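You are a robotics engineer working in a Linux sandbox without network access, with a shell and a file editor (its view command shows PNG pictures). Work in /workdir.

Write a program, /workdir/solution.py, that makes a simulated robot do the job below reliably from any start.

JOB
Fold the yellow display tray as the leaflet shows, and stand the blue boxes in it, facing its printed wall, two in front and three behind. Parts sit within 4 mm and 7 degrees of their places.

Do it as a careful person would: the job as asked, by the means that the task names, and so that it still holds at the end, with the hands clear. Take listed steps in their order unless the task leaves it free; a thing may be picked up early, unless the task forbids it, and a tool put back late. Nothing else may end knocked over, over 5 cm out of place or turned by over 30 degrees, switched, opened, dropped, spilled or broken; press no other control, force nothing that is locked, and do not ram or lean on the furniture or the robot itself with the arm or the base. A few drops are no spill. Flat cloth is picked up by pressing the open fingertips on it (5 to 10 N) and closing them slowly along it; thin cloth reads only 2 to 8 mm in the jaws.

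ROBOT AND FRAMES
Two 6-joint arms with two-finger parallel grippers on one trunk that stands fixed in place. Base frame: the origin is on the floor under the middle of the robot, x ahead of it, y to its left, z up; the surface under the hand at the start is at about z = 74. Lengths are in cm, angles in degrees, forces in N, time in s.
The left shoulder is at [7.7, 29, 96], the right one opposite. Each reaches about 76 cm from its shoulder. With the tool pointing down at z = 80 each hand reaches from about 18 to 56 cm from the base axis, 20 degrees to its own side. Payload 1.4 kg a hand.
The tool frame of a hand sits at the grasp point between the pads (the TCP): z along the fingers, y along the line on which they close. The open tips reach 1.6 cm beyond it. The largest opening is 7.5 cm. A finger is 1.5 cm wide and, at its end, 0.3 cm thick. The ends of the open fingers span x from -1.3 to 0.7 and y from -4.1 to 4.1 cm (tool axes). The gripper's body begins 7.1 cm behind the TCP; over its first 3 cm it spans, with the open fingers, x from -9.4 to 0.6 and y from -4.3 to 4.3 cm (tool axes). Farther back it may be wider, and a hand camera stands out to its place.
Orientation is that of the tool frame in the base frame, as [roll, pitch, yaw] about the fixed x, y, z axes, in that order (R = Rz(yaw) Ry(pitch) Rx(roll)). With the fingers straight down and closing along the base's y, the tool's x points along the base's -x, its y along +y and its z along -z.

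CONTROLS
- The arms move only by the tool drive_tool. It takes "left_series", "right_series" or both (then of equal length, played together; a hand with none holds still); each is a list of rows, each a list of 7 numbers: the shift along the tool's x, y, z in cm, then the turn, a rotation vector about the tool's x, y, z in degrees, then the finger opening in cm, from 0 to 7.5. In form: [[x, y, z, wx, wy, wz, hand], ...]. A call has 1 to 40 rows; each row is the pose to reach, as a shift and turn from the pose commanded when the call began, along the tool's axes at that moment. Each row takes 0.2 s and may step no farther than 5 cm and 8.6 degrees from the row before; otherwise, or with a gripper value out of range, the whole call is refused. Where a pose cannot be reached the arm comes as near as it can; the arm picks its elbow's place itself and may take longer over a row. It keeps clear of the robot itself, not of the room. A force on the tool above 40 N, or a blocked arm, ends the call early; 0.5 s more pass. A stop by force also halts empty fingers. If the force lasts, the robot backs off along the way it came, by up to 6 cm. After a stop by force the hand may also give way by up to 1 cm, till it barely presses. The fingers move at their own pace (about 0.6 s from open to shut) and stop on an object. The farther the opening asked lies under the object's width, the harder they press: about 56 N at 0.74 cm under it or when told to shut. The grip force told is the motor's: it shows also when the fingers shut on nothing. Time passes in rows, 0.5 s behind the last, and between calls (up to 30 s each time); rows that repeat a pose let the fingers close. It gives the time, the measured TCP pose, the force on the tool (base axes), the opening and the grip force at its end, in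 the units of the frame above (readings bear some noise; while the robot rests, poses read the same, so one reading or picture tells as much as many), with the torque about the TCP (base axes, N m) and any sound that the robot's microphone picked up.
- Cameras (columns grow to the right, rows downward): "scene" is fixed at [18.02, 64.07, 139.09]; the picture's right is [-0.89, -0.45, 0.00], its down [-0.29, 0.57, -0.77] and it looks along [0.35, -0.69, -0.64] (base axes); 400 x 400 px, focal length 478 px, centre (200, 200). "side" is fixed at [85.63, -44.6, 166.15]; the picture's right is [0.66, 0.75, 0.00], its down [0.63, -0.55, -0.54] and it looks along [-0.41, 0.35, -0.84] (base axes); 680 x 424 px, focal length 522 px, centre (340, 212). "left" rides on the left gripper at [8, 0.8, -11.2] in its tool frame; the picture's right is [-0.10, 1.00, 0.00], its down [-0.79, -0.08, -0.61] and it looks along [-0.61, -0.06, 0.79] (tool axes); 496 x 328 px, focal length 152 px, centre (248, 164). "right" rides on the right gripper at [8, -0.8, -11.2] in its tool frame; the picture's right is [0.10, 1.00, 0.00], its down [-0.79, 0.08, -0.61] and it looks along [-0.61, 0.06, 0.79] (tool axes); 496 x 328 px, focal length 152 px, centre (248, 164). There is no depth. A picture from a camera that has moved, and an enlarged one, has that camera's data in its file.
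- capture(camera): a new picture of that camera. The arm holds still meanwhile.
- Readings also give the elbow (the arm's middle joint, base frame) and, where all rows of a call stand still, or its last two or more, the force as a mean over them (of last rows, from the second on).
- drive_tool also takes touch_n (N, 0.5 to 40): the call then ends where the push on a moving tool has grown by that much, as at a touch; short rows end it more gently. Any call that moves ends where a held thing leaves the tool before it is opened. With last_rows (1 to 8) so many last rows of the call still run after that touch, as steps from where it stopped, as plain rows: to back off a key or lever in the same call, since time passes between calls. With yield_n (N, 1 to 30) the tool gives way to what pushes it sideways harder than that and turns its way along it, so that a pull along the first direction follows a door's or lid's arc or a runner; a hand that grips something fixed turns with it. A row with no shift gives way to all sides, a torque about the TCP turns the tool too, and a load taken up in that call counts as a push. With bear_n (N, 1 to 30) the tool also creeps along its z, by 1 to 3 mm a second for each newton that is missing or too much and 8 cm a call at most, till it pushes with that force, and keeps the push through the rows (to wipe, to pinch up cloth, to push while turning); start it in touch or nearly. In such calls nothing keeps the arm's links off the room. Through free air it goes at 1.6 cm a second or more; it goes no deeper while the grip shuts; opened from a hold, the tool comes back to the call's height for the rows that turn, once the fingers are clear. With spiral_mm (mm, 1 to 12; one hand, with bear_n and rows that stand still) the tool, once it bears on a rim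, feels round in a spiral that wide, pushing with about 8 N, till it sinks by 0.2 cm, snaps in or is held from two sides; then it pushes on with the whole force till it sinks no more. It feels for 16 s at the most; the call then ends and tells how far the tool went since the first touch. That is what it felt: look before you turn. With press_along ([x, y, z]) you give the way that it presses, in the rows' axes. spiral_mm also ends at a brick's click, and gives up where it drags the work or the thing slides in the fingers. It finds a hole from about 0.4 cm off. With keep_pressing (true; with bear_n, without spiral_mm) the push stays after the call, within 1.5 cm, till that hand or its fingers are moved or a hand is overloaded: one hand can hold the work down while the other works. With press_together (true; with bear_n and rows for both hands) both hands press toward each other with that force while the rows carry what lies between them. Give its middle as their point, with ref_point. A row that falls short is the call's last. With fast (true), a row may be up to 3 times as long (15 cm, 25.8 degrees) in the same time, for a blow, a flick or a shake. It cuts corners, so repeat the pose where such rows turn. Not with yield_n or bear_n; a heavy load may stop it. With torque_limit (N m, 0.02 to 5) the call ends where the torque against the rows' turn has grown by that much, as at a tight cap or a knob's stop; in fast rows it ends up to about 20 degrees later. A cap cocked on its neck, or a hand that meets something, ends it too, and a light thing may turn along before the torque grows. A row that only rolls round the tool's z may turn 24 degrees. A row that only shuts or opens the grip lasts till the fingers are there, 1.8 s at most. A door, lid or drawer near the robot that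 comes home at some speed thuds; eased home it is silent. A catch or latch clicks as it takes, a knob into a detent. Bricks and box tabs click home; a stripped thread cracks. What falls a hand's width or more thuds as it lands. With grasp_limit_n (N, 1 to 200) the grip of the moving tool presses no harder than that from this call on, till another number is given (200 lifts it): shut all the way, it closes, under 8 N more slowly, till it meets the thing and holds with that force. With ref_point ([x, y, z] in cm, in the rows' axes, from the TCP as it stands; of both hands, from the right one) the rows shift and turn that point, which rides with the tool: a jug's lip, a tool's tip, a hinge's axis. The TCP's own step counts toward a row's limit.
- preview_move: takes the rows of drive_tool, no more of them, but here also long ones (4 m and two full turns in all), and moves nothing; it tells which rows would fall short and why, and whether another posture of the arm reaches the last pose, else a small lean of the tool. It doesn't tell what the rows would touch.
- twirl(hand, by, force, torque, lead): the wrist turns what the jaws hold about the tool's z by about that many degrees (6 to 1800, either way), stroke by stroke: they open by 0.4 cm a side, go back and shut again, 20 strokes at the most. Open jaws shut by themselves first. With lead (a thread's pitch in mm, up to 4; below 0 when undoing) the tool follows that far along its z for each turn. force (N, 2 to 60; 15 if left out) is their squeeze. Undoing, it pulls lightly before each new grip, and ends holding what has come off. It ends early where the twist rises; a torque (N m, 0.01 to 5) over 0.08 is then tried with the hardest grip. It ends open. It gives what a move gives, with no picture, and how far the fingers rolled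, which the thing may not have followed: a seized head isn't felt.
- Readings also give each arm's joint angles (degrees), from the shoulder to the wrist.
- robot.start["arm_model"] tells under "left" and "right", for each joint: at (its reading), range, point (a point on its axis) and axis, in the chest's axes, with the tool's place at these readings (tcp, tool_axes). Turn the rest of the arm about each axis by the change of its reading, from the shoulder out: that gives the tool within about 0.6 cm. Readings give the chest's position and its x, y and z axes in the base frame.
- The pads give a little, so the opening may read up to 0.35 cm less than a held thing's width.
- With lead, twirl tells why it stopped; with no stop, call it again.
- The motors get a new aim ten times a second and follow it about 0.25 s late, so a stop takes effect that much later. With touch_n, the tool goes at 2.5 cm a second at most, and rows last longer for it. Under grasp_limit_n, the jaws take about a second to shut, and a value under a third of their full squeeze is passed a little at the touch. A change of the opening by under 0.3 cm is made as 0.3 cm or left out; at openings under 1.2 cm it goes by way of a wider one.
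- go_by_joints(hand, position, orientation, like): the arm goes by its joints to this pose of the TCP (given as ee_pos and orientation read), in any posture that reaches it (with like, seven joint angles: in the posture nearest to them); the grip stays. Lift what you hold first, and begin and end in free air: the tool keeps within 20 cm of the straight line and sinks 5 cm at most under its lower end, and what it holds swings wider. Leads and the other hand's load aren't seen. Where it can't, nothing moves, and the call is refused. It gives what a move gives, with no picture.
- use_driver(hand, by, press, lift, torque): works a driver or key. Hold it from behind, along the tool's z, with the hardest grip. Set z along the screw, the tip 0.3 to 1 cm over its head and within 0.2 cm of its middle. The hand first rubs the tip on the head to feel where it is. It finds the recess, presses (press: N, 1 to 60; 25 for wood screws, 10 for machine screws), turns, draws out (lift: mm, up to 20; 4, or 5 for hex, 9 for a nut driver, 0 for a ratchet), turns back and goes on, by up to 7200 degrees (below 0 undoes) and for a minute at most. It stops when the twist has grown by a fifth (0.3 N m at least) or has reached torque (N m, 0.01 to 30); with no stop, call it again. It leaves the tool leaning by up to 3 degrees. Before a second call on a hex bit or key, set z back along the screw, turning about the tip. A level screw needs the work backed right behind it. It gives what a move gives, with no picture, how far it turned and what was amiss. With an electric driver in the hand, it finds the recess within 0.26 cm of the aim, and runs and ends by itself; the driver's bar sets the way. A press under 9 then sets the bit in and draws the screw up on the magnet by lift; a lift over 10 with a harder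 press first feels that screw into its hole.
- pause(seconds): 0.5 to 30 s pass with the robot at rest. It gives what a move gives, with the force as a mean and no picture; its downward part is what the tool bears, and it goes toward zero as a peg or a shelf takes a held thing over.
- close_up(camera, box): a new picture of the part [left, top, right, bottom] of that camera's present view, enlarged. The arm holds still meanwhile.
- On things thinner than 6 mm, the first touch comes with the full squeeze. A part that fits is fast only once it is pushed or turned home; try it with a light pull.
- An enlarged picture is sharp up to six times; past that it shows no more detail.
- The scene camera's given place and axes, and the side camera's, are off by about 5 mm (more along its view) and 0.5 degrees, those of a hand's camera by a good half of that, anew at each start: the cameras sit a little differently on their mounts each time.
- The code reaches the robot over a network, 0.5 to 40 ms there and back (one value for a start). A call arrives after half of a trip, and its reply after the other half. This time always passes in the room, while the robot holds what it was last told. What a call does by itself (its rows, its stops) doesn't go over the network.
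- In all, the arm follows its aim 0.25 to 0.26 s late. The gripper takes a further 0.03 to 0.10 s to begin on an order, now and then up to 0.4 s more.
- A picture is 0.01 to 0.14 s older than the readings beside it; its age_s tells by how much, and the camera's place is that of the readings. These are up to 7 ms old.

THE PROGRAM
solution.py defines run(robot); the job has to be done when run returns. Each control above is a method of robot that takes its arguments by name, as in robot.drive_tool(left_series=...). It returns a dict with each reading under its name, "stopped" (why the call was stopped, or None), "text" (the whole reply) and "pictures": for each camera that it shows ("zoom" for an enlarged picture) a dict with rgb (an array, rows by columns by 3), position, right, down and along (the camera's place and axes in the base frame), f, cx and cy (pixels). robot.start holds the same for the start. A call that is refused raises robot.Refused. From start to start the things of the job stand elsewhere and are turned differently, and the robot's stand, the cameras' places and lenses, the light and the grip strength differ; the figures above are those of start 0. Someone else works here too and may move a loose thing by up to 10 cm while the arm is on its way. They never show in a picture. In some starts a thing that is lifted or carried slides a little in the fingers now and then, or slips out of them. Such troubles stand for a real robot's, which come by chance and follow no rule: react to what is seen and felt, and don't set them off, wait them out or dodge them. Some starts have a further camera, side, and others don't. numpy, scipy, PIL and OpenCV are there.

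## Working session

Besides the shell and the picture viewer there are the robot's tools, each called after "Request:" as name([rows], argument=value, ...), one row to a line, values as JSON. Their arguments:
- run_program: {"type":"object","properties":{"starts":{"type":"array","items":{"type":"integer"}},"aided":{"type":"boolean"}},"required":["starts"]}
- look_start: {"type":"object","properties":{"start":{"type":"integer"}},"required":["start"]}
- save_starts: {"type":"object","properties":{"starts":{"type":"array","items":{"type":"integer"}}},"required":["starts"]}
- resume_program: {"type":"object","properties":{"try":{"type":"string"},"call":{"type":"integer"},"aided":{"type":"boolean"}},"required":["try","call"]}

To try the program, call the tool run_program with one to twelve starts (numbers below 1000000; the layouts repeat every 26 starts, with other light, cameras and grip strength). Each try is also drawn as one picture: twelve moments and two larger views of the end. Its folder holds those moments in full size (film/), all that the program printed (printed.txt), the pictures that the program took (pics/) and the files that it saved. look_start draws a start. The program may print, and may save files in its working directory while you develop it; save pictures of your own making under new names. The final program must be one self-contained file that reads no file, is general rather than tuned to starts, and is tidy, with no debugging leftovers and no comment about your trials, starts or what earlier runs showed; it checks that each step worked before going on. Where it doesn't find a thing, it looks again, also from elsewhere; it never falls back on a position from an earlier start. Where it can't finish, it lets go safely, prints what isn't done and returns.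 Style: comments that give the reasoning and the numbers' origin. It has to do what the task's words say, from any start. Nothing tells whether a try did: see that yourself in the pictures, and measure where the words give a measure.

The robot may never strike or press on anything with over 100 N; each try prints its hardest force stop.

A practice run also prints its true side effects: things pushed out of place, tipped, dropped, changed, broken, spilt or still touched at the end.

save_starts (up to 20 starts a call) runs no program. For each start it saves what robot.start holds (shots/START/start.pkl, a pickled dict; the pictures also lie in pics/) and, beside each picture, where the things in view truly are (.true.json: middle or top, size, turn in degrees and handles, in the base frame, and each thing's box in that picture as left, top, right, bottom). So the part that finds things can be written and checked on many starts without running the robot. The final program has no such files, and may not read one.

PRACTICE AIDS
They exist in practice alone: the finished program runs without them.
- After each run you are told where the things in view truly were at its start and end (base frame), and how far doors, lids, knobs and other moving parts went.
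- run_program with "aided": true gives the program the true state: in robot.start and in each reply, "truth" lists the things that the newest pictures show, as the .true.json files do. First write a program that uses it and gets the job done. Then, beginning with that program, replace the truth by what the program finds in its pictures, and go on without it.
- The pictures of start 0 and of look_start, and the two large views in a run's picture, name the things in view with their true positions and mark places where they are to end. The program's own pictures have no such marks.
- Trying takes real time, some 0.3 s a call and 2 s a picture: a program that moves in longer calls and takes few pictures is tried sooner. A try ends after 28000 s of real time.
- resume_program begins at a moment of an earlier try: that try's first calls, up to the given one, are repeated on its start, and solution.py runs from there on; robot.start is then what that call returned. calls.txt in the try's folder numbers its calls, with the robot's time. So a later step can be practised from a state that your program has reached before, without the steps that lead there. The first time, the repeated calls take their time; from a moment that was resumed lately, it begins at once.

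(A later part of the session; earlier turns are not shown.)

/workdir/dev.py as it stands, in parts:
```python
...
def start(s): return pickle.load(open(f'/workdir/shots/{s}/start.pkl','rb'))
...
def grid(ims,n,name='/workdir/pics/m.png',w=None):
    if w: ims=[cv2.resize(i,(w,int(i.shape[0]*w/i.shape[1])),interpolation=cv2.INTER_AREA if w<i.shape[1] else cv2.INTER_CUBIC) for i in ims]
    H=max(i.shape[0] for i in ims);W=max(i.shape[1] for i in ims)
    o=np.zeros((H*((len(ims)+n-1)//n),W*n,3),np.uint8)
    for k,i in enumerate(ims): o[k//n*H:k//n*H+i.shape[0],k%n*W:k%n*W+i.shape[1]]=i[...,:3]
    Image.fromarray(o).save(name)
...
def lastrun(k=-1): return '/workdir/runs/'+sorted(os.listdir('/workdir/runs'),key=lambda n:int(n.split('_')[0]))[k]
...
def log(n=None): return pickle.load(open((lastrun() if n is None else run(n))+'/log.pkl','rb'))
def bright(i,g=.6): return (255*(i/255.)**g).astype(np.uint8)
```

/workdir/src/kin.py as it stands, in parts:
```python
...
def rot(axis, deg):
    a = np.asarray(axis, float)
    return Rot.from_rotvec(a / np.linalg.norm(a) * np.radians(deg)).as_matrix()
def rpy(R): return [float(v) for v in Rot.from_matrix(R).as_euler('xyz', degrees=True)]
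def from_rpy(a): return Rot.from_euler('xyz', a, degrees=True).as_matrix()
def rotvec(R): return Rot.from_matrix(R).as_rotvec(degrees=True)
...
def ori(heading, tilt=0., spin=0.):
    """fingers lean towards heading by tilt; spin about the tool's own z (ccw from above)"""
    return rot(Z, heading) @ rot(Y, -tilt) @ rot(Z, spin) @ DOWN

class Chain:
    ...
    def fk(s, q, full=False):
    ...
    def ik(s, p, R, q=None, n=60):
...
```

View /workdir/pics/m.png

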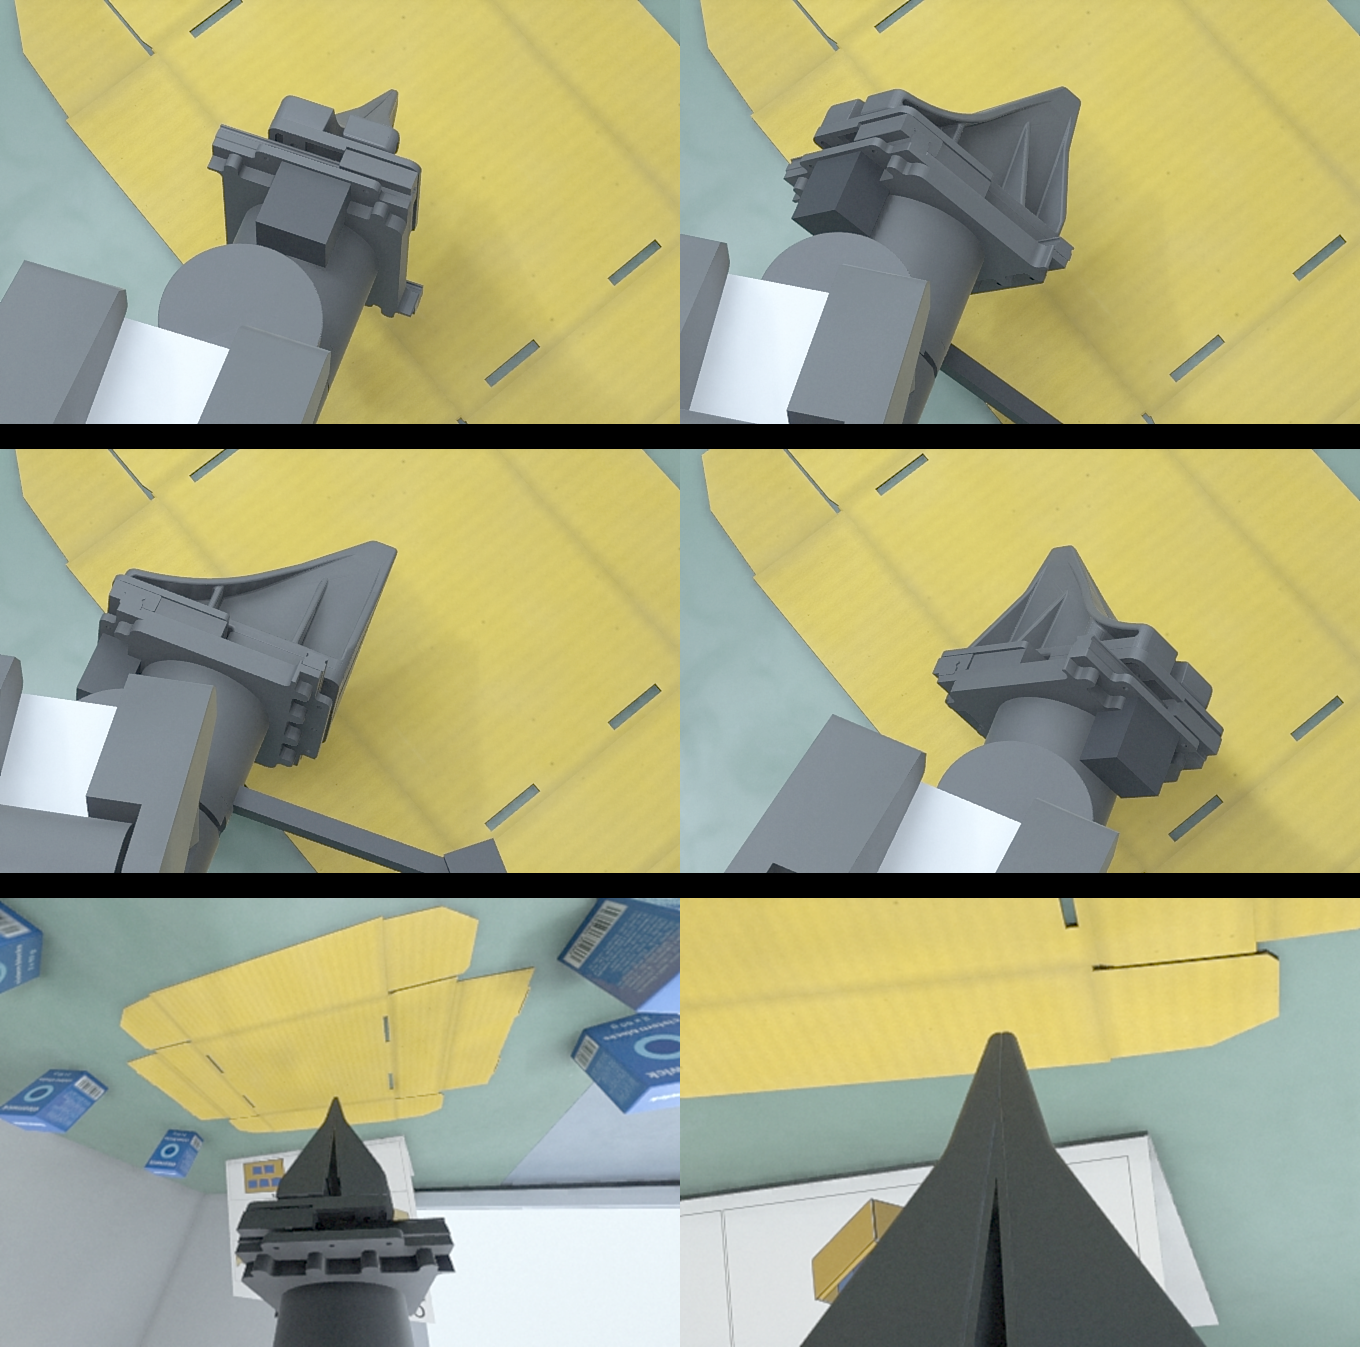

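```bash
cd /workdir; cat > src/vis.py <<'E'
import cv2
from kin import *
from scipy.ndimage import map_coordinates
from scipy.optimize import least_squares
Q=[(0,12.27),(11.0,12.27),(11.15,12.05),(15.0,11.8),(17.55,10.45),(17.55,7.75),(17.1,7.25),(16.65,7.2),(16.65,6.7),(22.5,6.25),(22.5,5.05),(22.73,4.85),(22.73,2.45),(22.5,2.25),(22.5,0)]
def sample(a,b,step,inset=.25):
    a,b=np.array(a,float),np.array(b,float); l=np.linalg.norm(b-a)
    if l<2*inset+.2: return []
    n=max(1,int(round((l-2*inset)/step)))
    return [(a+(b-a)*(inset+(l-2*inset)*(k+.5)/n)/l,(b-a)/l) for k in range(n)]
def blank_edges(step=.6):
    P,N=[],[]
    for sx in(1,-1):
        for sy in(1,-1):
            for a,b in zip(Q,Q[1:]):
                for p,t in sample(a,b,step):
                    P.append([p[0]*sx,p[1]*sy,.25]); N.append([-t[1]*sx,t[0]*sy,0])
    return np.array(P),np.array(N)
def axes(p):
    return Rot.from_matrix(np.stack([p['right'],p['down'],p['along']],1)).as_matrix()
def pix(p,C): return np.stack([p['cx']+p['f']*C[...,0]/C[...,2],p['cy']+p['f']*C[...,1]/C[...,2]],-1)
def yellowness(rgb):
    c=cv2.GaussianBlur(rgb.astype(np.float32),(0,0),.6)
    return c,(c[...,0]-c[...,2])/(c.sum(-1)+15)
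def fit_cam(p,c,yaw,P=None,N=None):
    """true camera pose, given the blank's pose"""
    if P is None: P,N=blank_edges()
    Rt=rot(Z,yaw); P=P@Rt.T+c; N=N@Rt.T; T=np.cross(Z,N)
    col,yl=yellowness(p['rgb']); lin=col[...,0]-col[...,2]
    R0,t0=axes(p),p['position']; x=np.zeros(6); k=p['f']/152
    def cam(x,P): return (P-t0-x[:3])@(Rot.from_rotvec(x[3:],degrees=True).as_matrix()@R0)
    H,W=yl.shape
    for rad in(30,24,16,10,6,4,3,3):
        rad=rad*k if rad>4 else rad*max(1,k/2)
        C=cam(x,P); u=pix(p,C); t=pix(p,cam(x,P+.01*T))-u; n=np.stack([t[:,1],-t[:,0]],1); n/=np.linalg.norm(n,axis=1)[:,None]
        n*=np.sign(((pix(p,cam(x,P+.01*N))-u)*n).sum(1))[:,None]
        s=np.arange(-rad-3,rad+3.01,.5); q=u[:,None]+s[None,:,None]*n[:,None]-.5
        ins=(q[...,0]>0)&(q[...,0]<W-1)&(q[...,1]>0)&(q[...,1]<H-1)
        v=map_coordinates(yl,[q[...,1],q[...,0]],order=1); w=map_coordinates(lin,[q[...,1],q[...,0]],order=1)
        g=map_coordinates(col[...,1],[q[...,1],q[...,0]],order=1)
        good=(v[:,:-10]>.25)&(v[:,10:]<.15)&ins[:,:-10]&ins[:,10:]&(g[:,10:]>.4*g[:,:-10])
        mid=(w[:,:-10]+w[:,10:])/2
        sc=np.where(good,(w[:,4:-6]-w[:,6:-4]),0)*(1-.5*np.abs(s[5:-5])/rad)
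        j=sc.argmax(1); i=np.arange(len(j)); ok=(sc[i,j]>0)&(C[:,2]>1)
        d=s[j+5]+(w[i,j+5]-mid[i,j])/np.maximum(w[i,j+4]-w[i,j+6],1e-3)
        tgt=(u+d[:,None]*n)[ok]
        f=lambda x: np.r_[((pix(p,cam(x,P[ok]))-tgt)*n[ok]).sum(1),x[:3]*.3*rad/3,x[3:]*.05]
        r=least_squares(f,x,loss='soft_l1',f_scale=max(.4,rad/8)); x=r.x
    res=r.fun[:-6]
    return t0+x[:3],Rot.from_rotvec(x[3:],degrees=True).as_matrix()@R0,ok,res
def true_tool(p,c,yaw):
    t,R,ok,res=fit_cam(p,c,yaw); h=p[p['cam']+'_hand']
    D=R@axes(p).T
    return t+D@(h['mp']-p['position']),D@h['mR'],ok.sum(),np.median(np.abs(res))
E
python3 - <<'E'
import sys; sys.path.insert(0,'src')
from vis import *
from dev import *
np.set_printoptions(precision=2,suppress=True,linewidth=170)
for p in log():
    if p['tag']=='cal':
        tp,tR,n,e=true_tool(p,np.array([47.25,-6.9,74]),-91.4); h=p[p['cam']+'_hand']
        print(p['cam'][0],h['q'].round(0),'dp',tp-h['mp'],'dR',rotvec(tR@h['mR'].T),'tool',rotvec(h['mR'].T@tR),n,round(e,2))
        c=h['mR'].T@(p['position']-h['mp']), h['mR'].T@axes(p)
print(c)
E
```

```text
l [32. 27. 84. 54. 90. 28.] dp [ 0.05 -0.07  0.17] dR [ 1.88 -3.76 -0.09] tool [-2.06 -3.52  1.01] 191 0.06
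l [37. 42. 74. 50. 89. 28.] dp [ 0.07 -0.04  0.04] dR [ 1.77 -3.73 -0.06] tool [-2.24 -3.32  1.01] 184 0.06
l [37. 31. 97. 23. 89. 28.] dp [-0.04 -0.1   0.14] dR [ 1.58 -3.65  0.34] tool [-1.9  -3.2   1.43] 167 0.07
l [ 44.  38.  81.  46.  90. -27.] dp [ 0.26 -0.23  0.3 ] dR [ 1.03 -3.92 -0.13] tool [-3.9  -0.39  1.05] 123 0.03
l [36. 33. 93. 41. 89. 84.] dp [-0.35 -0.37 -0.06] dR [ 1.97 -4.04 -0.55] tool [ 1.67 -3.92  1.52] 123 0.05
l [36. 45. 72. 33. 89. 28.] dp [-0.08 -0.17  0.1 ] dR [ 1.78 -3.61  1.1 ] tool [-2.34 -3.35  0.85] 114 0.06
l [42. 49. 70. 59. 90. 27.] dp [ 0.21 -0.1  -0.15] dR [ 1.31 -4.03 -0.82] tool [-2.29 -3.54  0.93] 151 0.05
l [ 45.  22. 129. -15.  91.   0.] dp [0.12 0.14 0.48] dR [ 0.85 -3.33  1.18] tool [-2.93 -1.79  1.18] 161 0.05
l [32. 27. 85. 53. 90. 27.] dp [-0.02 -0.21  0.21] dR [ 1.87 -3.84 -0.42] tool [-2.02 -3.52  1.38] 190 0.06
r [23. 18. 96. 51. 90. 26.] dp [0.17 0.07 0.52] dR [-0.42 -3.96  3.5 ] tool [-0.66 -3.53 -3.9 ] 191 0.06
r [29. 32. 90. 43. 89. 27.] dp [0.21 0.25 0.45] dR [-0.   -3.96  3.51] tool [-0.67 -3.48 -3.93] 168 0.08
r [ 29.  22. 110.  19.  89.  27.] dp [0.11 0.22 0.73] dR [-0.79 -4.26  2.91] tool [-0.61 -3.33 -3.98] 133 0.07
r [ 37.  29.  95.  40.  90. -26.] dp [0.31 0.69 0.67] dR [ 0.53 -3.79  3.36] tool [ 2.29 -2.63 -3.71] 115 0.05
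r [ 28.  24. 106.  36.  88.  83.] dp [-0.31  0.46  0.44] dR [-0.29 -4.04  3.87] tool [-3.16 -1.51 -4.37] 134 0.05
r [30. 36. 88. 27. 89. 28.] dp [0.06 0.47 0.71] dR [-1.22 -4.46  2.42] tool [-0.07 -3.61 -3.77] 101 0.05
r [34. 39. 88. 51. 90. 27.] dp [0.24 0.45 0.16] dR [ 1.14 -3.51  3.76] tool [-0.75 -3.58 -3.78] 157 0.05
r [ 37.  14. 141. -19.  90.   1.] dp [0.07 0.48 1.14] dR [-0.87 -4.7   2.06] tool [ 1.07 -3.25 -3.92] 134 0.07
r [24. 18. 96. 50. 90. 26.] dp [0.07 0.27 0.53] dR [-0.44 -4.04  3.79] tool [-0.72 -3.54 -4.22] 191 0.06
(array([  8.1 ,  -0.65, -11.11]), array([[ 0.1 , -0.79, -0.61],
       [ 1.  ,  0.08,  0.06],
       [-0.  , -0.61,  0.79]]))
```

```bash
cd /workdir; cat > fitcal.py <<'E'
import sys; sys.path.insert(0,'src')
from vis import *
from dev import *
np.set_printoptions(precision=2,suppress=True,linewidth=170)
st=start(11)
def rv(w): return Rot.from_rotvec(w,degrees=True).as_matrix()
for hn in('left','right'):
    ch=Chain(st['arm_model'][hn],st['chest position'])
    D=[]
    for p in log(7):
        if p['tag']=='cal' and p['cam']==hn:
            tp,tR,n,e=true_tool(p,np.array([47.25,-6.9,74]),-91.4); D.append((p[hn+'_hand'],tp,tR))
    def model(x,h,mode):
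        p0,R0=ch.fk(h['q']); p,R=ch.fk(h['q']+x[:6])
        if mode>=1: p=p0
        if mode==2: p=ch.fk(h['q']+x[18:24])[0]
        p=p+h['mp']-p0
        p=p+R@x[6:9]; R=R@rv(x[9:12])
        c=np.array([47,-7,74]);B=rv(x[15:18])
        return c+B@(p-c)+x[12:15],B@R
    for mode,sb in((0,.05),(0,3),(1,.05),(1,1),(2,.05)):
        sig=np.r_[[5]*6,[.3 if mode else 2]*3,[.3]*3,[sb]*3,[sb]*2,.3,[1]*6]
        def f(x):
            o=[]
            for h,tp,tR in D:
                p,R=model(x,h,mode); o+=[(p-tp)/.05,rotvec(R@tR.T)/.15]
            return np.r_[np.concatenate(o),x/sig]
        r=least_squares(f,np.zeros(24)); e=r.fun[:-24].reshape(-1,6)
        print(hn,mode,sb,'rms',np.sqrt((e**2).mean(0))*([.05]*3+[.15]*3),'\n   ',r.x)
E
python3 fitcal.py
```

```text
left 0 0.05 rms [0.08 0.07 0.09 0.13 0.11 0.25] 
    [ 1.49 -0.12  0.67 -2.33  3.64 -0.43  0.21  0.32 -0.35  0.14 -0.19  0.   -0.06  0.03  0.02  0.06 -0.07  0.7   0.    0.    0.    0.    0.    0.  ]
left 0 3 rms [0.07 0.05 0.04 0.12 0.11 0.26] 
    [ 0.69  0.55  0.19 -2.47  2.85 -0.23  0.2   0.36 -0.28  0.09 -0.11  0.   -0.48 -0.12  0.32  0.61 -0.69  0.    0.    0.    0.    0.    0.    0.  ]
left 1 0.05 rms [0.09 0.13 0.17 0.11 0.11 0.24] 
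    [ 0.51 -0.66 -0.66 -0.66  3.61 -0.67 -0.01  0.24 -0.09  0.16 -0.09  0.   -0.01 -0.29  0.05  0.11 -0.   -0.02  0.    0.    0.    0.    0.    0.  ]
left 1 1 rms [0.06 0.11 0.17 0.11 0.12 0.24] 
    [ 0.03 -0.73 -0.73 -0.73  3.13 -0.49 -0.01  0.37 -0.12  0.11 -0.06  0.   -0.06 -0.38 -0.02  0.61 -0.16 -0.5   0.    0.    0.    0.    0.    0.  ]
left 2 0.05 rms [0.07 0.07 0.09 0.11 0.11 0.25] 
    [ 0.78 -0.64 -0.64 -0.64  3.63 -0.66  0.15  0.37 -0.32  0.17 -0.1   0.   -0.03  0.02  0.03  0.06 -0.04  0.23  0.98  0.04  0.39 -1.8   1.76 -0.19]
right 0 0.05 rms [0.06 0.1  0.11 0.21 0.09 0.26] 
    [ 1.11 -1.62  1.68 -3.17  0.97 -3.66 -0.07 -0.15 -0.06  0.02 -0.21 -0.01 -0.17 -0.06  0.02  0.02 -0.05 -0.81  0.    0.    0.    0.    0.    0.  ]
right 0 3 rms [0.05 0.09 0.03 0.19 0.09 0.25] 
    [ 0.06  0.13 -0.36 -2.94  0.9  -3.87 -0.03 -0.13 -0.12  0.02 -0.1  -0.01 -1.22  0.27  0.2   0.03 -0.11 -0.01  0.    0.    0.    0.    0.    0.  ]
right 1 0.05 rms [0.1  0.17 0.21 0.15 0.11 0.25] 
    [ 0.07 -1.1  -1.1  -1.1   0.7  -4.31 -0.35 -0.21 -0.23  0.03 -0.11 -0.02 -0.11  0.44  0.26 -0.04  0.01 -0.51  0.    0.    0.    0.    0.    0.  ]
right 1 1 rms [0.08 0.13 0.18 0.15 0.12 0.25] 
    [-0.79 -0.94 -0.94 -0.94  1.13 -4.47 -0.3  -0.38  0.13 -0.02 -0.15 -0.02 -0.21  0.81  0.68  0.56 -0.15  0.36  0.    0.    0.    0.    0.    0.  ]
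right 2 0.05 rms [0.05 0.1  0.11 0.15 0.11 0.25] 
    [-0.04 -1.09 -1.09 -1.09  0.74 -4.3  -0.13 -0.42 -0.11  0.03 -0.11 -0.02 -0.14 -0.06  0.04  0.02 -0.02 -0.37  1.11 -1.04  0.88 -2.15  0.67 -0.23]
```

```bash
cd /workdir
cat > src/mot.py <<'E'
import pickle
from kin import *
np.set_printoptions(precision=2,suppress=True,linewidth=170)
LOGF=open('out.txt','w')
def say(*a): print(*a,file=LOGF,flush=True)
def rv(w): return Rot.from_rotvec(w,degrees=True).as_matrix()
class Hand:
    def __init__(s, name, st):
        s.name = name; s.side=1 if name=='left' else -1
        s.chain = Chain(st['arm_model'][name], np.array(st['chest position']))
        s.off=np.zeros(6); s.shift=np.zeros(3); s.lean=np.eye(3)
        s.band=np.array([.2,.7,.6,.5,.35,.35]); s.dirn=np.zeros(6)
        s.base = s.chain.pt[0]
        s.read(st); s.p,s.R=s.tp,s.tR; s.cp,s.cR=s.mp,s.mR; s.qd=s.q.copy()
        s.g = min(7.5,max(0,st[name+'_grip_width']))
    C=np.array([47.,-7,74])
    def true(s,q):
        p,R=s.chain.fk(q+s.off); return s.C+s.lean@(p-s.C)+s.shift,s.lean@R
    def solve(s,p,R,q):
        q,e=s.chain.ik(s.C+s.lean.T@(np.asarray(p)-s.shift-s.C),s.lean.T@R,q+s.off); return q-s.off,e
    def read(s, r):
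        n = s.name
        if n+'_ee_pos' not in r: return
        s.mp = np.array(r[n+'_ee_pos']); s.mR = from_rpy(r[n+'_orientation'])
        s.F = np.array(r[n+'_wrist_force']); s.w = r[n+'_grip_width']; s.gf=r[n+'_grip_force']
        s.q = np.array(r[n+'_joint angles'])[Chain.J]
        s.tp,s.tR=s.true(s.q); s.tp=s.tp+s.mp-s.chain.fk(s.q)[0]
    def head(s,p): return np.degrees(np.arctan2(p[1]-s.base[1],p[0]-s.base[0]))
    def info(s):
        return f"{s.name[0]} tip{s.tp+s.tR@TIP} d{s.tp-s.p} F{s.F} w{s.w}"
TIP=np.array([.1,0,1.6])
def line(a, b, step=2., turn=6.):
    (p0,R0,g0),(p1,R1,g1)=a,b
    w=rotvec(R1@R0.T)
    n=max(1,int(np.ceil(max(np.linalg.norm(np.asarray(p1)-p0)/step,np.linalg.norm(w)/turn))))
    return [(p0+(np.asarray(p1)-p0)*k/n, rv(w*k/n)@R0, g1) for k in range(1,n+1)]
def corners(g): return np.array([[x,y*(g/2+t),1.6] for x in(-.5,.7) for y in(1,-1) for t in(0,.3)])
def low(R,g=0): return (corners(g)@R.T)[:,2].min()
class Bot:
    def __init__(s, robot):
        s.r = robot; s.log=[]; s.n=0
        s.L = Hand('left', robot.start); s.Rt = Hand('right', robot.start)
        s.last=robot.start
    def took(s, r):
        s.last=r; s.n+=1
        s.L.read(r); s.Rt.read(r)
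        if r.get('stopped'): say('STOP', r['stopped'])
        for l in r['text'].split('\n'):
            if not l.startswith(('time','left','right','chest')) and 'enlarged' not in l: say('TXT',l)
        return r
    def jump(s, h, p, R):
        q,e=h.solve(np.array(p,float),R,h.q)
        if e>.1: say('IK short',e)
        cp,cR=h.chain.fk(q)
        r=s.took(s.r.go_by_joints(hand=h.name, position=[float(v) for v in cp], orientation=rpy(cR)))
        h.p=np.array(p,float); h.R=R; h.cp,h.cR=cp,cR; h.qd=q; h.dirn=np.zeros(6)
        return r
    def drive(s, paths, ff=1., **kw):
        n=max(len(v) for v in paths.values()); C={}
        for h,v in paths.items():
            C[h]=[]; worst=0
            for p,R,g in v+[v[-1]]*(n-len(v)):
                q,e=h.solve(p,R,h.qd); worst=max(worst,e)
                h.dirn=np.clip(h.dirn+(q-h.qd)/.1,-1,1); h.qd=q
                C[h].append((*h.chain.fk(q+ff*h.band*h.dirn),g))
            if worst>.1: say('IK short',h.name,worst)
            h.p,h.R,h.g=np.array(v[-1][0],float),v[-1][1],v[-1][2]
        for i in range(0,n,40):
            a={}
            for h,v in C.items():
                a[h.name+'_series']=[[float(x) for x in (*(h.cR.T@(p-h.cp)),*rotvec(h.cR.T@R),g)] for p,R,g in v[i:i+40]]
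            r=s.took(s.r.drive_tool(**a,**kw))
            for h,v in C.items(): h.cp,h.cR,_=v[i:i+40][-1]
            if r.get('stopped'): break
        return r
    def move(s,h,p=None,R=None,g=None,step=2.,hold=0,**kw):
        b=(h.p if p is None else np.array(p,float),h.R if R is None else R,h.g if g is None else g)
        return s.drive({h:line((h.p,h.R,h.g),b,step)+[b]*hold},**kw)
    def tip(s,h,p,R=None,g=None,**kw):
        R=h.R if R is None else R
        return s.move(h,np.asarray(p)-R@TIP,R,g,**kw)
    def keep(s,r,key,tag):
        p=dict(r['pictures'][key]); p['tag']=tag; p['truth']=r.get('truth'); p['n']=s.n
        for h in (s.L,s.Rt): p[h.name+'_hand']=dict(p=h.p.copy(),R=h.R,mp=h.mp,mR=h.mR,q=h.q,F=h.F,w=h.w,tp=h.tp,tR=h.tR,dirn=h.dirn.copy())
        s.log.append(p); return p
    def shot(s,cam,tag=''):
        p=s.keep(s.took(s.r.capture(camera=cam)),cam,tag); p['cam']=cam; return p
    def view(s,cam):
        if cam in('scene','side'): return s.views[cam]
        h=s.L if cam=='left' else s.Rt; k=h.side
        return dict(position=h.mp+h.mR@[8,.8*k,-11.2],right=h.mR@[-.1*k,.995,0],down=h.mR@[-.79,-.08*k,-.61],along=h.mR@[-.61,-.06*k,.79],f=152.3,cx=248,cy=164)
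    def zoom(s,cam,P,half,tag=''):
        v=s.view(cam); d=np.asarray(P,float)-v['position']; z=d@v['along']
        u=v['cx']+v['f']*(d@v['right'])/z; w=v['cy']+v['f']*(d@v['down'])/z; r=half*v['f']/z
        W,H=2*v['cx'],2*v['cy']; r=min(r,H/2); rx=r*W/H
        u=np.clip(u,rx,W-rx); w=np.clip(w,r,H-r)
        p=s.keep(s.took(s.r.close_up(camera=cam,box=[int(u-rx),int(w-r),int(u+rx),int(w+r)])),'zoom',tag); p['cam']=cam; return p
    def init_views(s,n):
        s.views={c:{k:v for k,v in p.items() if k!='rgb'} for c,p in pickle.load(open(f'/workdir/shots/{n}/start.pkl','rb'))['pictures'].items()}
    def save(s): pickle.dump(s.log,open('log.pkl','wb'))
    def mark(s):
        pickle.dump((s.L,s.Rt,s.n),open(f'mark{s.n}.pkl','wb')); say('MARK',s.n)
    def restore(s,run,n):
        import glob
        s.L,s.Rt,s.n=pickle.load(open(glob.glob(f'/workdir/runs/{run:03d}_*')[0]+f'/mark{n}.pkl','rb'))
    def tray(s):
        t=[t for t in s.last['truth'] if t['name']=='yellow display tray'][0]
        return np.array([*t['centre'][:2],74.]),t['yaw']
    def frame(s):
        c,yaw=s.tray(); Rt=rot(Z,yaw)
        return (lambda x,y,z: c+Rt@np.array([x,y,z],float)),yaw+90
    def state(s):
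        o=[]
        for t in s.last.get('truth',[]):
            if t['name']=='yellow display tray': o.insert(0,f"tray{t['centre']} yaw{t['yaw']} tilt{t['tilt']}")
            elif 'now' in t and abs(t['now'])>.5: o.append(''.join(w[0] for w in t['name'].split()[3:])+f"={t['now']:.0f}")
        return ' '.join(o[:1]+sorted(o[1:]))
def cal11(B):
    B.L.off=np.array([.69,.55,.19,-2.47,2.85,-.23]); B.L.shift=np.array([-.48,-.12,.32]); B.L.lean=rv([.61,-.69,0])
    B.Rt.off=np.array([.06,.13,-.36,-2.94,.9,-3.87]); B.Rt.shift=np.array([-1.22,.27,.2]); B.Rt.lean=rv([.03,-.11,0])
E
cat > solution.py <<'E'
import sys; sys.path.insert(0,'/workdir/src')
from mot import *
def run(robot):
    B=Bot(robot); B.init_views(11); cal11(B); L,R=B.L,B.Rt
    B.jump(R,[35,-20,96],ori(10,10))
    B.jump(L,[28,20,96],ori(0,0))
    T,a=B.frame()
    o=ori(a,20)
    B.tip(R,T(0,0,3),o,7.5); say(R.info())
    for z in(1.2,.8,.5,.2,0,-.3,-.6,-1,-1.5):
        B.tip(R,T(0,0,z),step=.5); say(z,R.info())
    B.tip(R,[38,0,72.5],ori(0,20),step=.7); say(R.info(),B.state())
    B.shot('right'); say(B.state())
    B.tip(R,[38,0,82]); B.tip(R,[26,-6,84],ori(20,20),0)
    B.shot('right'); say(B.state())
    B.shot('scene'); say(B.state())
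    B.mark()
    T,a=B.frame()
    o=ori(-35,20)
    B.tip(L,T(-8,0,12),o,0); B.tip(L,T(-8,0,1)); B.tip(L,T(-8,0,-1.8),step=.5); say(L.info())
    B.mark()
    o=ori(a,30)
    B.tip(R,T(4,-14,1),o,0); say(R.info())
    B.tip(R,T(4,-14,-.3),step=.5); say(R.info())
    for y in(-13.3,-12.8,-12.3,-11.8):
        B.tip(R,T(4,y,-.3),step=.5); say(y,R.info(),B.state())
    B.zoom('scene',T(4,-11,2),7)
    for ang in(5,10,20,30,45,60,75,90,105):
        t=np.radians(ang); r=5 if ang<50 else 4.2
        B.tip(R,T(4,-6.9-r*np.cos(t),r*np.sin(t)),step=.4); say(ang,R.info(),B.state())
        if ang in(20,45,105): B.zoom('scene',T(4,-11,2),7); say(B.state())
    B.tip(R,T(4,-14,5)); B.zoom('scene',T(0,0,2),20);say(B.state())
    B.save()
E
```

```text
(no output)
```

Request:
run_program(starts=[11], aided=true)

```text
start 11: the program ran to its end; ended at 43 s after 42 calls; force stops 0; side effects: offer tray is still touched; picture: runs/008_start11/film.png
truly, at the start (base frame, cm): yellow display tray middle [47.2, -6.9, 74.1], turned -91.0 degrees; cistern block box middle [40.4, 20.1, 78.1], turned -107.0 degrees; cistern block box middle [49.7, 25.2, 78.1], turned -81.0 degrees; cistern block box middle [28.3, -24.8, 78.1], turned -69.0 degrees; cistern block box middle [41.0, -40.0, 78.1], turned -106.0 degrees; cistern block box middle [57.0, -37.3, 78.1], turned -111.0 degrees; yellow display tray left front ear middle [38.1, 7.4, 74.1], turned to 0.0 degrees (shut 90.0, open 0.0); yellow display tray left outer wall middle [47.6, 7.1, 74.1], turned to 0.0 degrees (shut 90.0, open 0.0); yellow display tray left wall top middle [47.6, 10.1, 74.1], turned to 0.0 degrees (shut 90.0, open 0.0); yellow display tray front wall middle [37.7, -6.7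, 74.1], turned to 0.0 degrees (shut 90.0, open 0.0); yellow display tray left inner wall middle [47.7, 13.0, 74.1], turned to 0.0 degrees (shut 90.0, open 0.0); yellow display tray left back ear middle [57.0, 6.9, 74.1], turned to 0.0 degrees (shut 90.0, open 0.0); yellow display tray back wall middle [56.8, -7.1, 74.1], turned to 0.0 degrees (shut 90.0, open 0.0); yellow display tray right front ear middle [37.5, -20.8, 74.1], turned to 0.0 degrees (shut 90.0, open 0.0); yellow display tray right outer wall middle [46.9, -20.9, 74.1], turned to 0.0 degrees (shut 90.0, open 0.0); yellow display tray right wall top middle [46.8, -23.9, 74.1], turned to 0.0 degrees (shut 90.0, open 0.0)
truly, at the end (base frame, cm): yellow display tray middle [43.4, -3.0, 74.1], turned -100.0 degrees; cistern block box middle [39.5, 20.9, 78.1], turned -111.0 degrees; cistern block box middle [49.7, 25.2, 78.1], turned -81.0 degrees; cistern block box middle [28.3, -24.8, 78.1], turned -69.0 degrees; cistern block box middle [41.0, -40.0, 78.1], turned -106.0 degrees; cistern block box middle [57.0, -37.3, 78.1], turned -111.0 degrees; yellow display tray left outer wall middle [45.9, 10.8, 74.2], turned to 0.0 degrees (shut 90.0, open 0.0); yellow display tray left wall top middle [46.4, 13.7, 74.2], turned to 0.1 degrees (shut 90.0, open 0.0); yellow display tray left front ear middle [36.6, 12.5, 74.2], turned to 0.0 degrees (shut 90.0, open 0.0); yellow display tray left inner wall middle [47.0, 16.6, 74.2], turned to 0.0 degrees (shut 90.0, open 0.0); yellow display tray left back ear middle [55.2, 9.1, 74.2], turned to 0.0 degrees (shut 90.0, open 0.0); yellow display tray front wall middle [34.0, -1.3, 74.2], turned to 0.0 degrees (shut 90.0, open 0.0); yellow display tray back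 wall middle [52.8, -4.7, 74.2], turned to 0.0 degrees (shut 90.0, open 0.0); yellow display tray right front ear middle [31.6, -15.2, 74.2], turned to 0.0 degrees (shut 90.0, open 0.0); yellow display tray right outer wall middle [40.9, -16.8, 74.2], turned to 0.0 degrees (shut 90.0, open 0.0); yellow display tray right wall top middle [40.3, -19.7, 74.2], turned to 0.0 degrees (shut 90.0, open 0.0)
truly, parts that move: yellow display tray left front ear turns from 90 (shut) to 0 (open) degrees: 0 at the start, 0 to 0 on the way, 0 at the end; yellow display tray left outer wall turns from 90 (shut) to 0 (open) degrees: 0 at the start, 0 to 0 on the way, 0 at the end; yellow display tray left wall top turns from 90 (shut) to 0 (open) degrees: 0 at the start, 0 to 0.1 on the way, 0.1 at the end; yellow display tray front wall turns from 90 (shut) to 0 (open) degrees: 0 at the start, 0 to 0 on the way, 0 at the end; yellow display tray left inner wall turns from 90 (shut) to 0 (open) degrees: 0 at the start, 0 to 0 on the way, 0 at the end; yellow display tray left back ear turns from 90 (shut) to 0 (open) degrees: 0 at the start, 0 to 0 on the way, 0 at the end; yellow display tray back wall turns from 90 (shut) to 0 (open) degrees: 0 at the start, 0 to 0 on the way, 0 at the end; yellow display tray right front ear turns from 90 (shut) to 0 (open) degrees: 0 at the start, 0 to 0 on the way, 0 at the end
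```

```bash
cd /workdir; cat > o.py <<'E'
import sys
from dev import *
r=lastrun(); print(r); print(open(r+'/out.txt').read())
try:
    L=log(); n=int(sys.argv[1]) if len(sys.argv)>1 else 4
    grid([bright(p['rgb'],.8) for p in L],n,w=int(sys.argv[2]) if len(sys.argv)>2 else 400)
except Exception as e: print(e)
E
python3 o.py
```

```text
/workdir/runs/008_start11
r tip[47.18 -6.96 76.98] d[-0.02 -0.06 -0.02] F[-5.2 -4.4  1.9] w7.51
1.2 r tip[47.18 -6.96 75.24] d[-0.01 -0.06  0.04] F[ 0.3 -0.9  1.6] w7.51
0.8 r tip[47.2  -6.94 74.82] d[ 0.01 -0.04  0.03] F[ 0.5 -0.4  2. ] w7.51
0.5 r tip[47.12 -6.98 74.56] d[-0.07 -0.08  0.07] F[ 0.  -0.1  2.4] w7.51
0.2 r tip[47.12 -6.97 74.49] d[-0.07 -0.07  0.29] F[ 0.3 -0.6  4. ] w7.51
0 r tip[47.12 -6.97 74.48] d[-0.07 -0.07  0.48] F[-1.9 -0.7  3. ] w7.51
-0.3 r tip[47.12 -6.97 74.46] d[-0.07 -0.07  0.77] F[-0.8 -0.8  5.7] w7.51
-0.6 r tip[47.12 -6.96 74.44] d[-0.07 -0.06  1.04] F[-5.1 -3.   6.9] w7.51
-1 r tip[47.1  -6.98 74.43] d[-0.09 -0.08  1.43] F[-2.4 -0.9  7.7] w7.51
-1.5 r tip[47.1  -6.97 74.41] d[-0.09 -0.07  1.91] F[-3.8 -2.1 10.7] w7.51
r tip[41.18 -0.04 74.59] d[ 3.   -0.03  2.03] F[ 4.7 -0.1  3. ] w7.51 tray[43.8, -3.0, 74.2] yaw-99.0 tilt0
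TXT taken
tray[43.8, -3.0, 74.2] yaw-99.0 tilt0
TXT taken
tray[43.4, -3.0, 74.2] yaw-100.0 tilt0
TXT taken
tray[43.4, -3.0, 74.2] yaw-100.0 tilt0
MARK 18
l tip[44.72  5.03 74.22] d[-0.07  0.15  2.02] F[-3.9  3.2 12. ] w0.0
MARK 21
r tip[27.33 -5.51 78.9 ] d[-1.47 -1.13  3.96] F[ 0.7 -1.3  2.2] w0.0
r tip[27.33 -5.52 78.9 ] d[-1.47 -1.14  5.26] F[ 0.1 -1.   2. ] w0.0
-13.3 r tip[28.11 -4.8  78.96] d[-1.38 -0.32  5.32] F[-3.1 -3.   0.9] w0.0 tray[43.4, -3.0, 74.1] yaw-100.0 tilt0
-12.8 r tip[28.57 -4.78 78.83] d[-1.41 -0.22  5.19] F[-2.1 -1.3  1.2] w0.0 tray[43.4, -3.0, 74.1] yaw-100.0 tilt0
-12.3 r tip[29.03 -4.77 78.77] d[-1.44 -0.12  5.13] F[-3.3 -2.8  0.2] w0.0 tray[43.4, -3.0, 74.1] yaw-100.0 tilt0
-11.8 r tip[29.52 -4.75 78.77] d[-1.45 -0.01  5.12] F[-2.7 -2.8  0.7] w0.0 tray[43.4, -3.0, 74.1] yaw-100.0 tilt0
TXT 7.84 times; it has an f, cx and cy of its own
5 r tip[29.55 -4.73 79.53] d[-1.33 -0.    5.15] F[-0.4  0.7 -1.9] w0.0 tray[43.4, -3.0, 74.1] yaw-100.0 tilt0
10 r tip[29.67 -4.7  79.9 ] d[-1.26  0.04  5.1 ] F[-0.1  0.5 -1.2] w0.0 tray[43.4, -3.0, 74.1] yaw-100.0 tilt0
20 r tip[29.97 -4.72 80.72] d[-1.18  0.06  5.07] F[-0.4  0.4 -2.3] w0.0 tray[43.4, -3.0, 74.1] yaw-100.0 tilt0
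TXT 7.84 times; it has an f, cx and cy of its own
tray[43.4, -3.0, 74.1] yaw-100.0 tilt0
30 r tip[30.42 -4.76 81.48] d[-1.1   0.08  5.04] F[-0.4  0.  -2.1] w0.0 tray[43.4, -3.0, 74.1] yaw-100.0 tilt0
45 r tip[31.27 -4.67 82.48] d[-1.03  0.32  5.  ] F[ 0.3  0.4 -1.8] w0.0 tray[43.4, -3.0, 74.1] yaw-100.0 tilt0
TXT 7.84 times; it has an f, cx and cy of its own
tray[43.4, -3.0, 74.1] yaw-100.0 tilt0
60 r tip[32.44 -4.84 82.31] d[-1.28  0.41  4.73] F[-4.3 -3.8 -0.7] w0.0 tray[43.4, -3.0, 74.1] yaw-100.0 tilt0
75 r tip[33.67 -4.54 82.73] d[-1.05  0.87  4.73] F[-2.  -1.8  0.4] w0.0 tray[43.4, -3.0, 74.1] yaw-100.0 tilt0
90 r tip[34.81 -4.45 82.79] d[-0.98  1.15  4.65] F[-2.2 -2.3  1. ] w0.0 tray[43.4, -3.0, 74.1] yaw-100.0 tilt0
105 r tip[35.79 -4.2  82.51] d[-1.06  1.58  4.51] F[-3.8 -2.9  0.2] w0.0 tray[43.4, -3.0, 74.1] yaw-100.0 tilt0
TXT 7.84 times; it has an f, cx and cy of its own
tray[43.4, -3.0, 74.1] yaw-100.0 tilt0
TXT 2.63 times; it has an f, cx and cy of its own
tray[43.4, -3.0, 74.1] yaw-100.0 tilt0
```

View /workdir/pics/m.png

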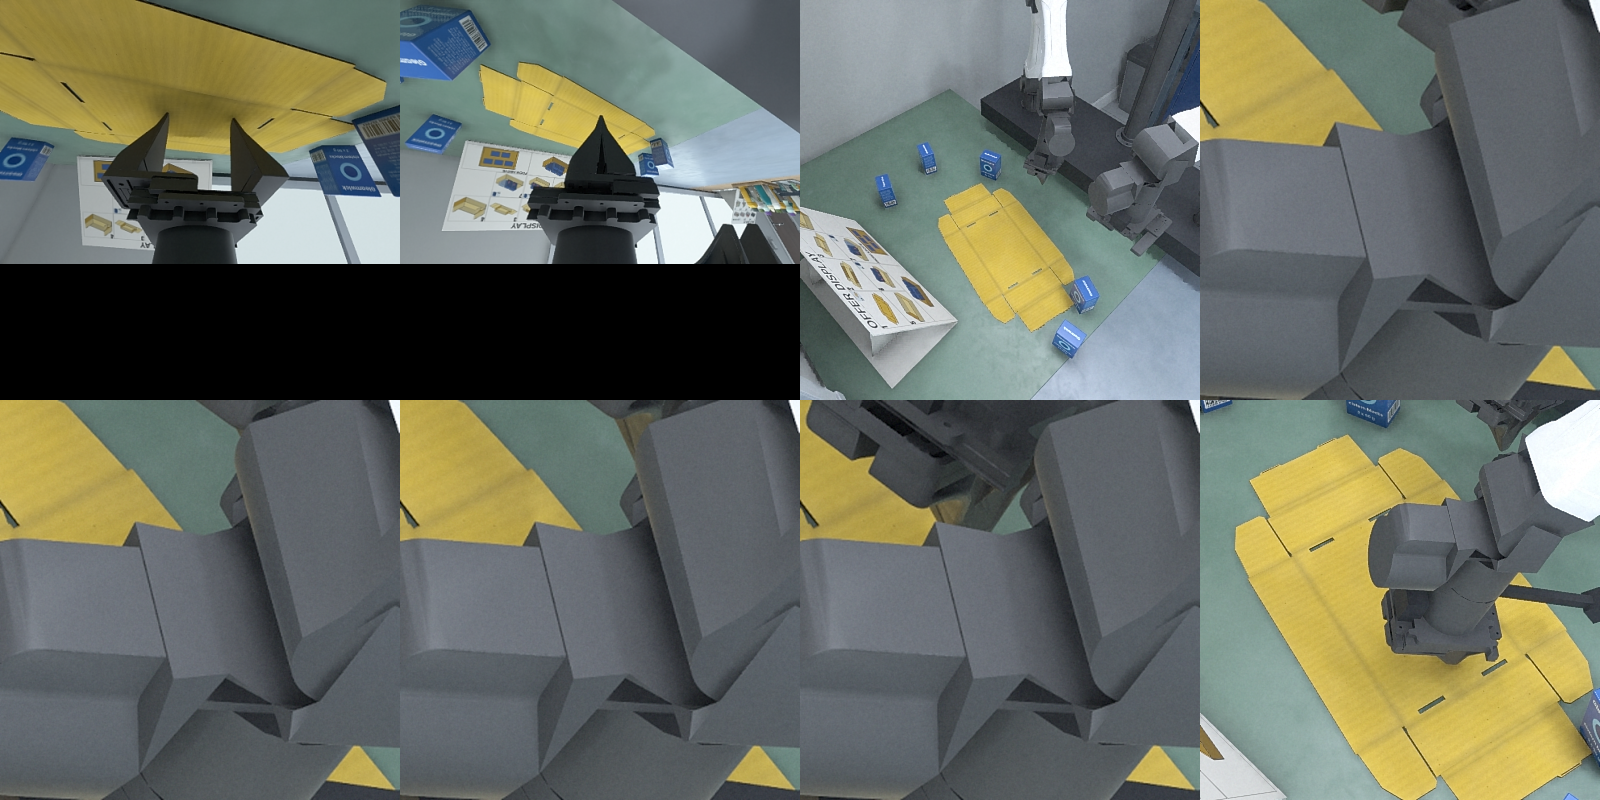

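```bash
cd /workdir; sed -n 20,24p runs/008_start11/calls.txt | cut -c1-600; ls runs/008_start11/film; python3 - <<'E'
from dev import *
f=sorted(glob.glob('runs/008_start11/film/*'))
grid([np.array(Image.open(x)) for x in f[5:9]],4)
E
```

```text
20 24.6 s drive_tool
21 26.3 s drive_tool
22 27.6 s drive_tool
23 28.3 s drive_tool
24 29.2 s drive_tool
00_0s.png
01_6s.png
02_11s.png
03_11s.png
04_16s.png
05_20s.png
06_26s.png
07_32s.png
08_37s.png
09_37s.png
10_43s.png
11_43s.png
```

View /workdir/pics/m.png

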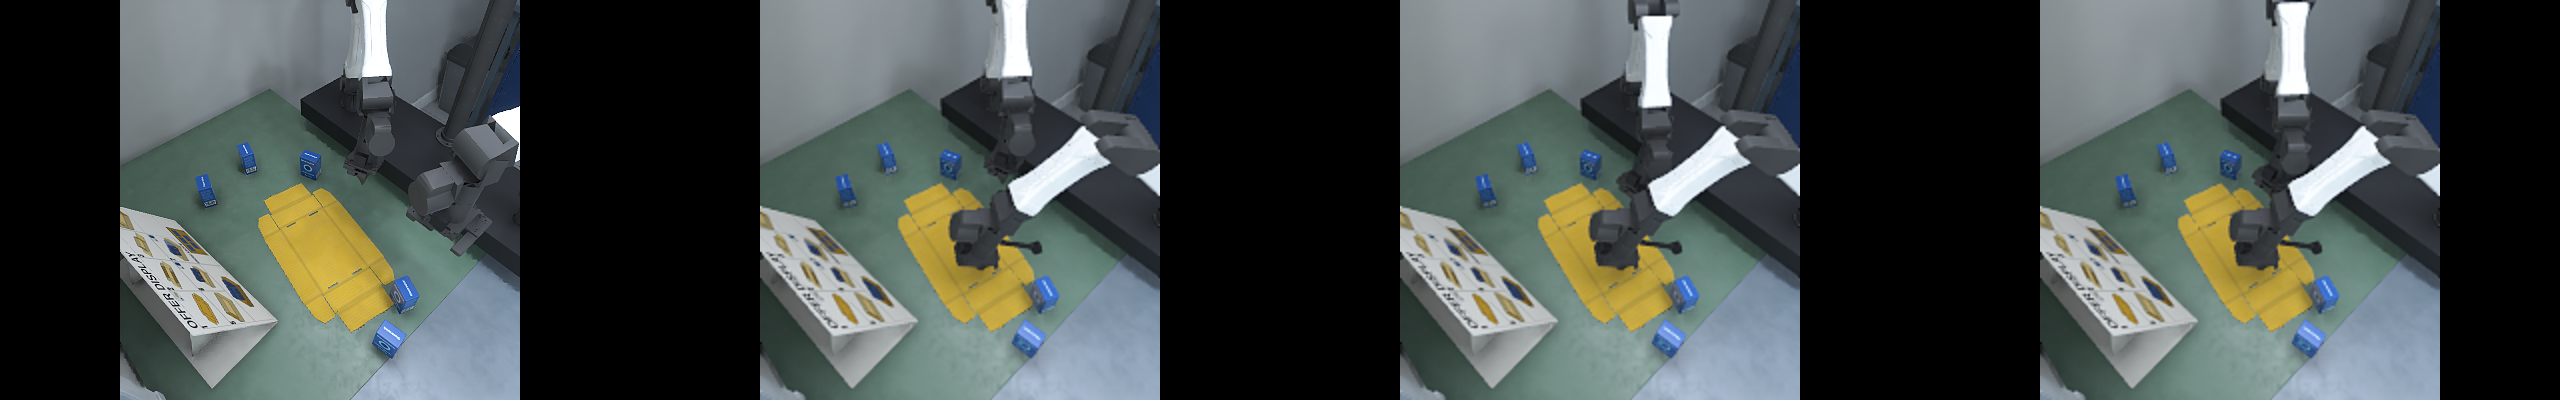

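```bash
cd /workdir; python3 - <<'E'
import re
s=open('src/mot.py').read()
s=s.replace("""            if not l.startswith(('time','left','right','chest')) and 'enlarged' not in l: say('TXT',l)""","""            if not l.startswith(('time','left_','right_','chest','taken')) and 'of its own' not in l and 'joints allow' not in l: say('TXT',l)""")
s=s.replace("    def move(s,h","""    def preview(s,h,p,R):
        q,e=h.solve(np.asarray(p)-R@TIP,R,h.qd); p,R=h.chain.fk(q)
        return q.round(),round(e,2),s.r.preview_move(**{h.name+'_series':[[float(x) for x in (*(h.cR.T@(p-h.cp)),*rotvec(h.cR.T@R),h.g)]]})['text']
    def move(s,h""")
open('src/mot.py','w').write(s)
E
cat > solution.py <<'E'
import sys; sys.path.insert(0,'/workdir/src')
from mot import *
def run(robot):
    B=Bot(robot); B.init_views(11); B.restore(8,21); L,R=B.L,B.Rt
    T,a=B.frame()
    for h,t in((a,30),(a,20),(a,0),(45,30),(45,15)):
        say(h,t,B.preview(R,T(4,-14,0),ori(h,t)))
    o=ori(a,30)
    r=B.tip(R,T(4,-14,1),o,0); say(r['text'],list(r))
    B.save()
E
```

```text
(no output)
```

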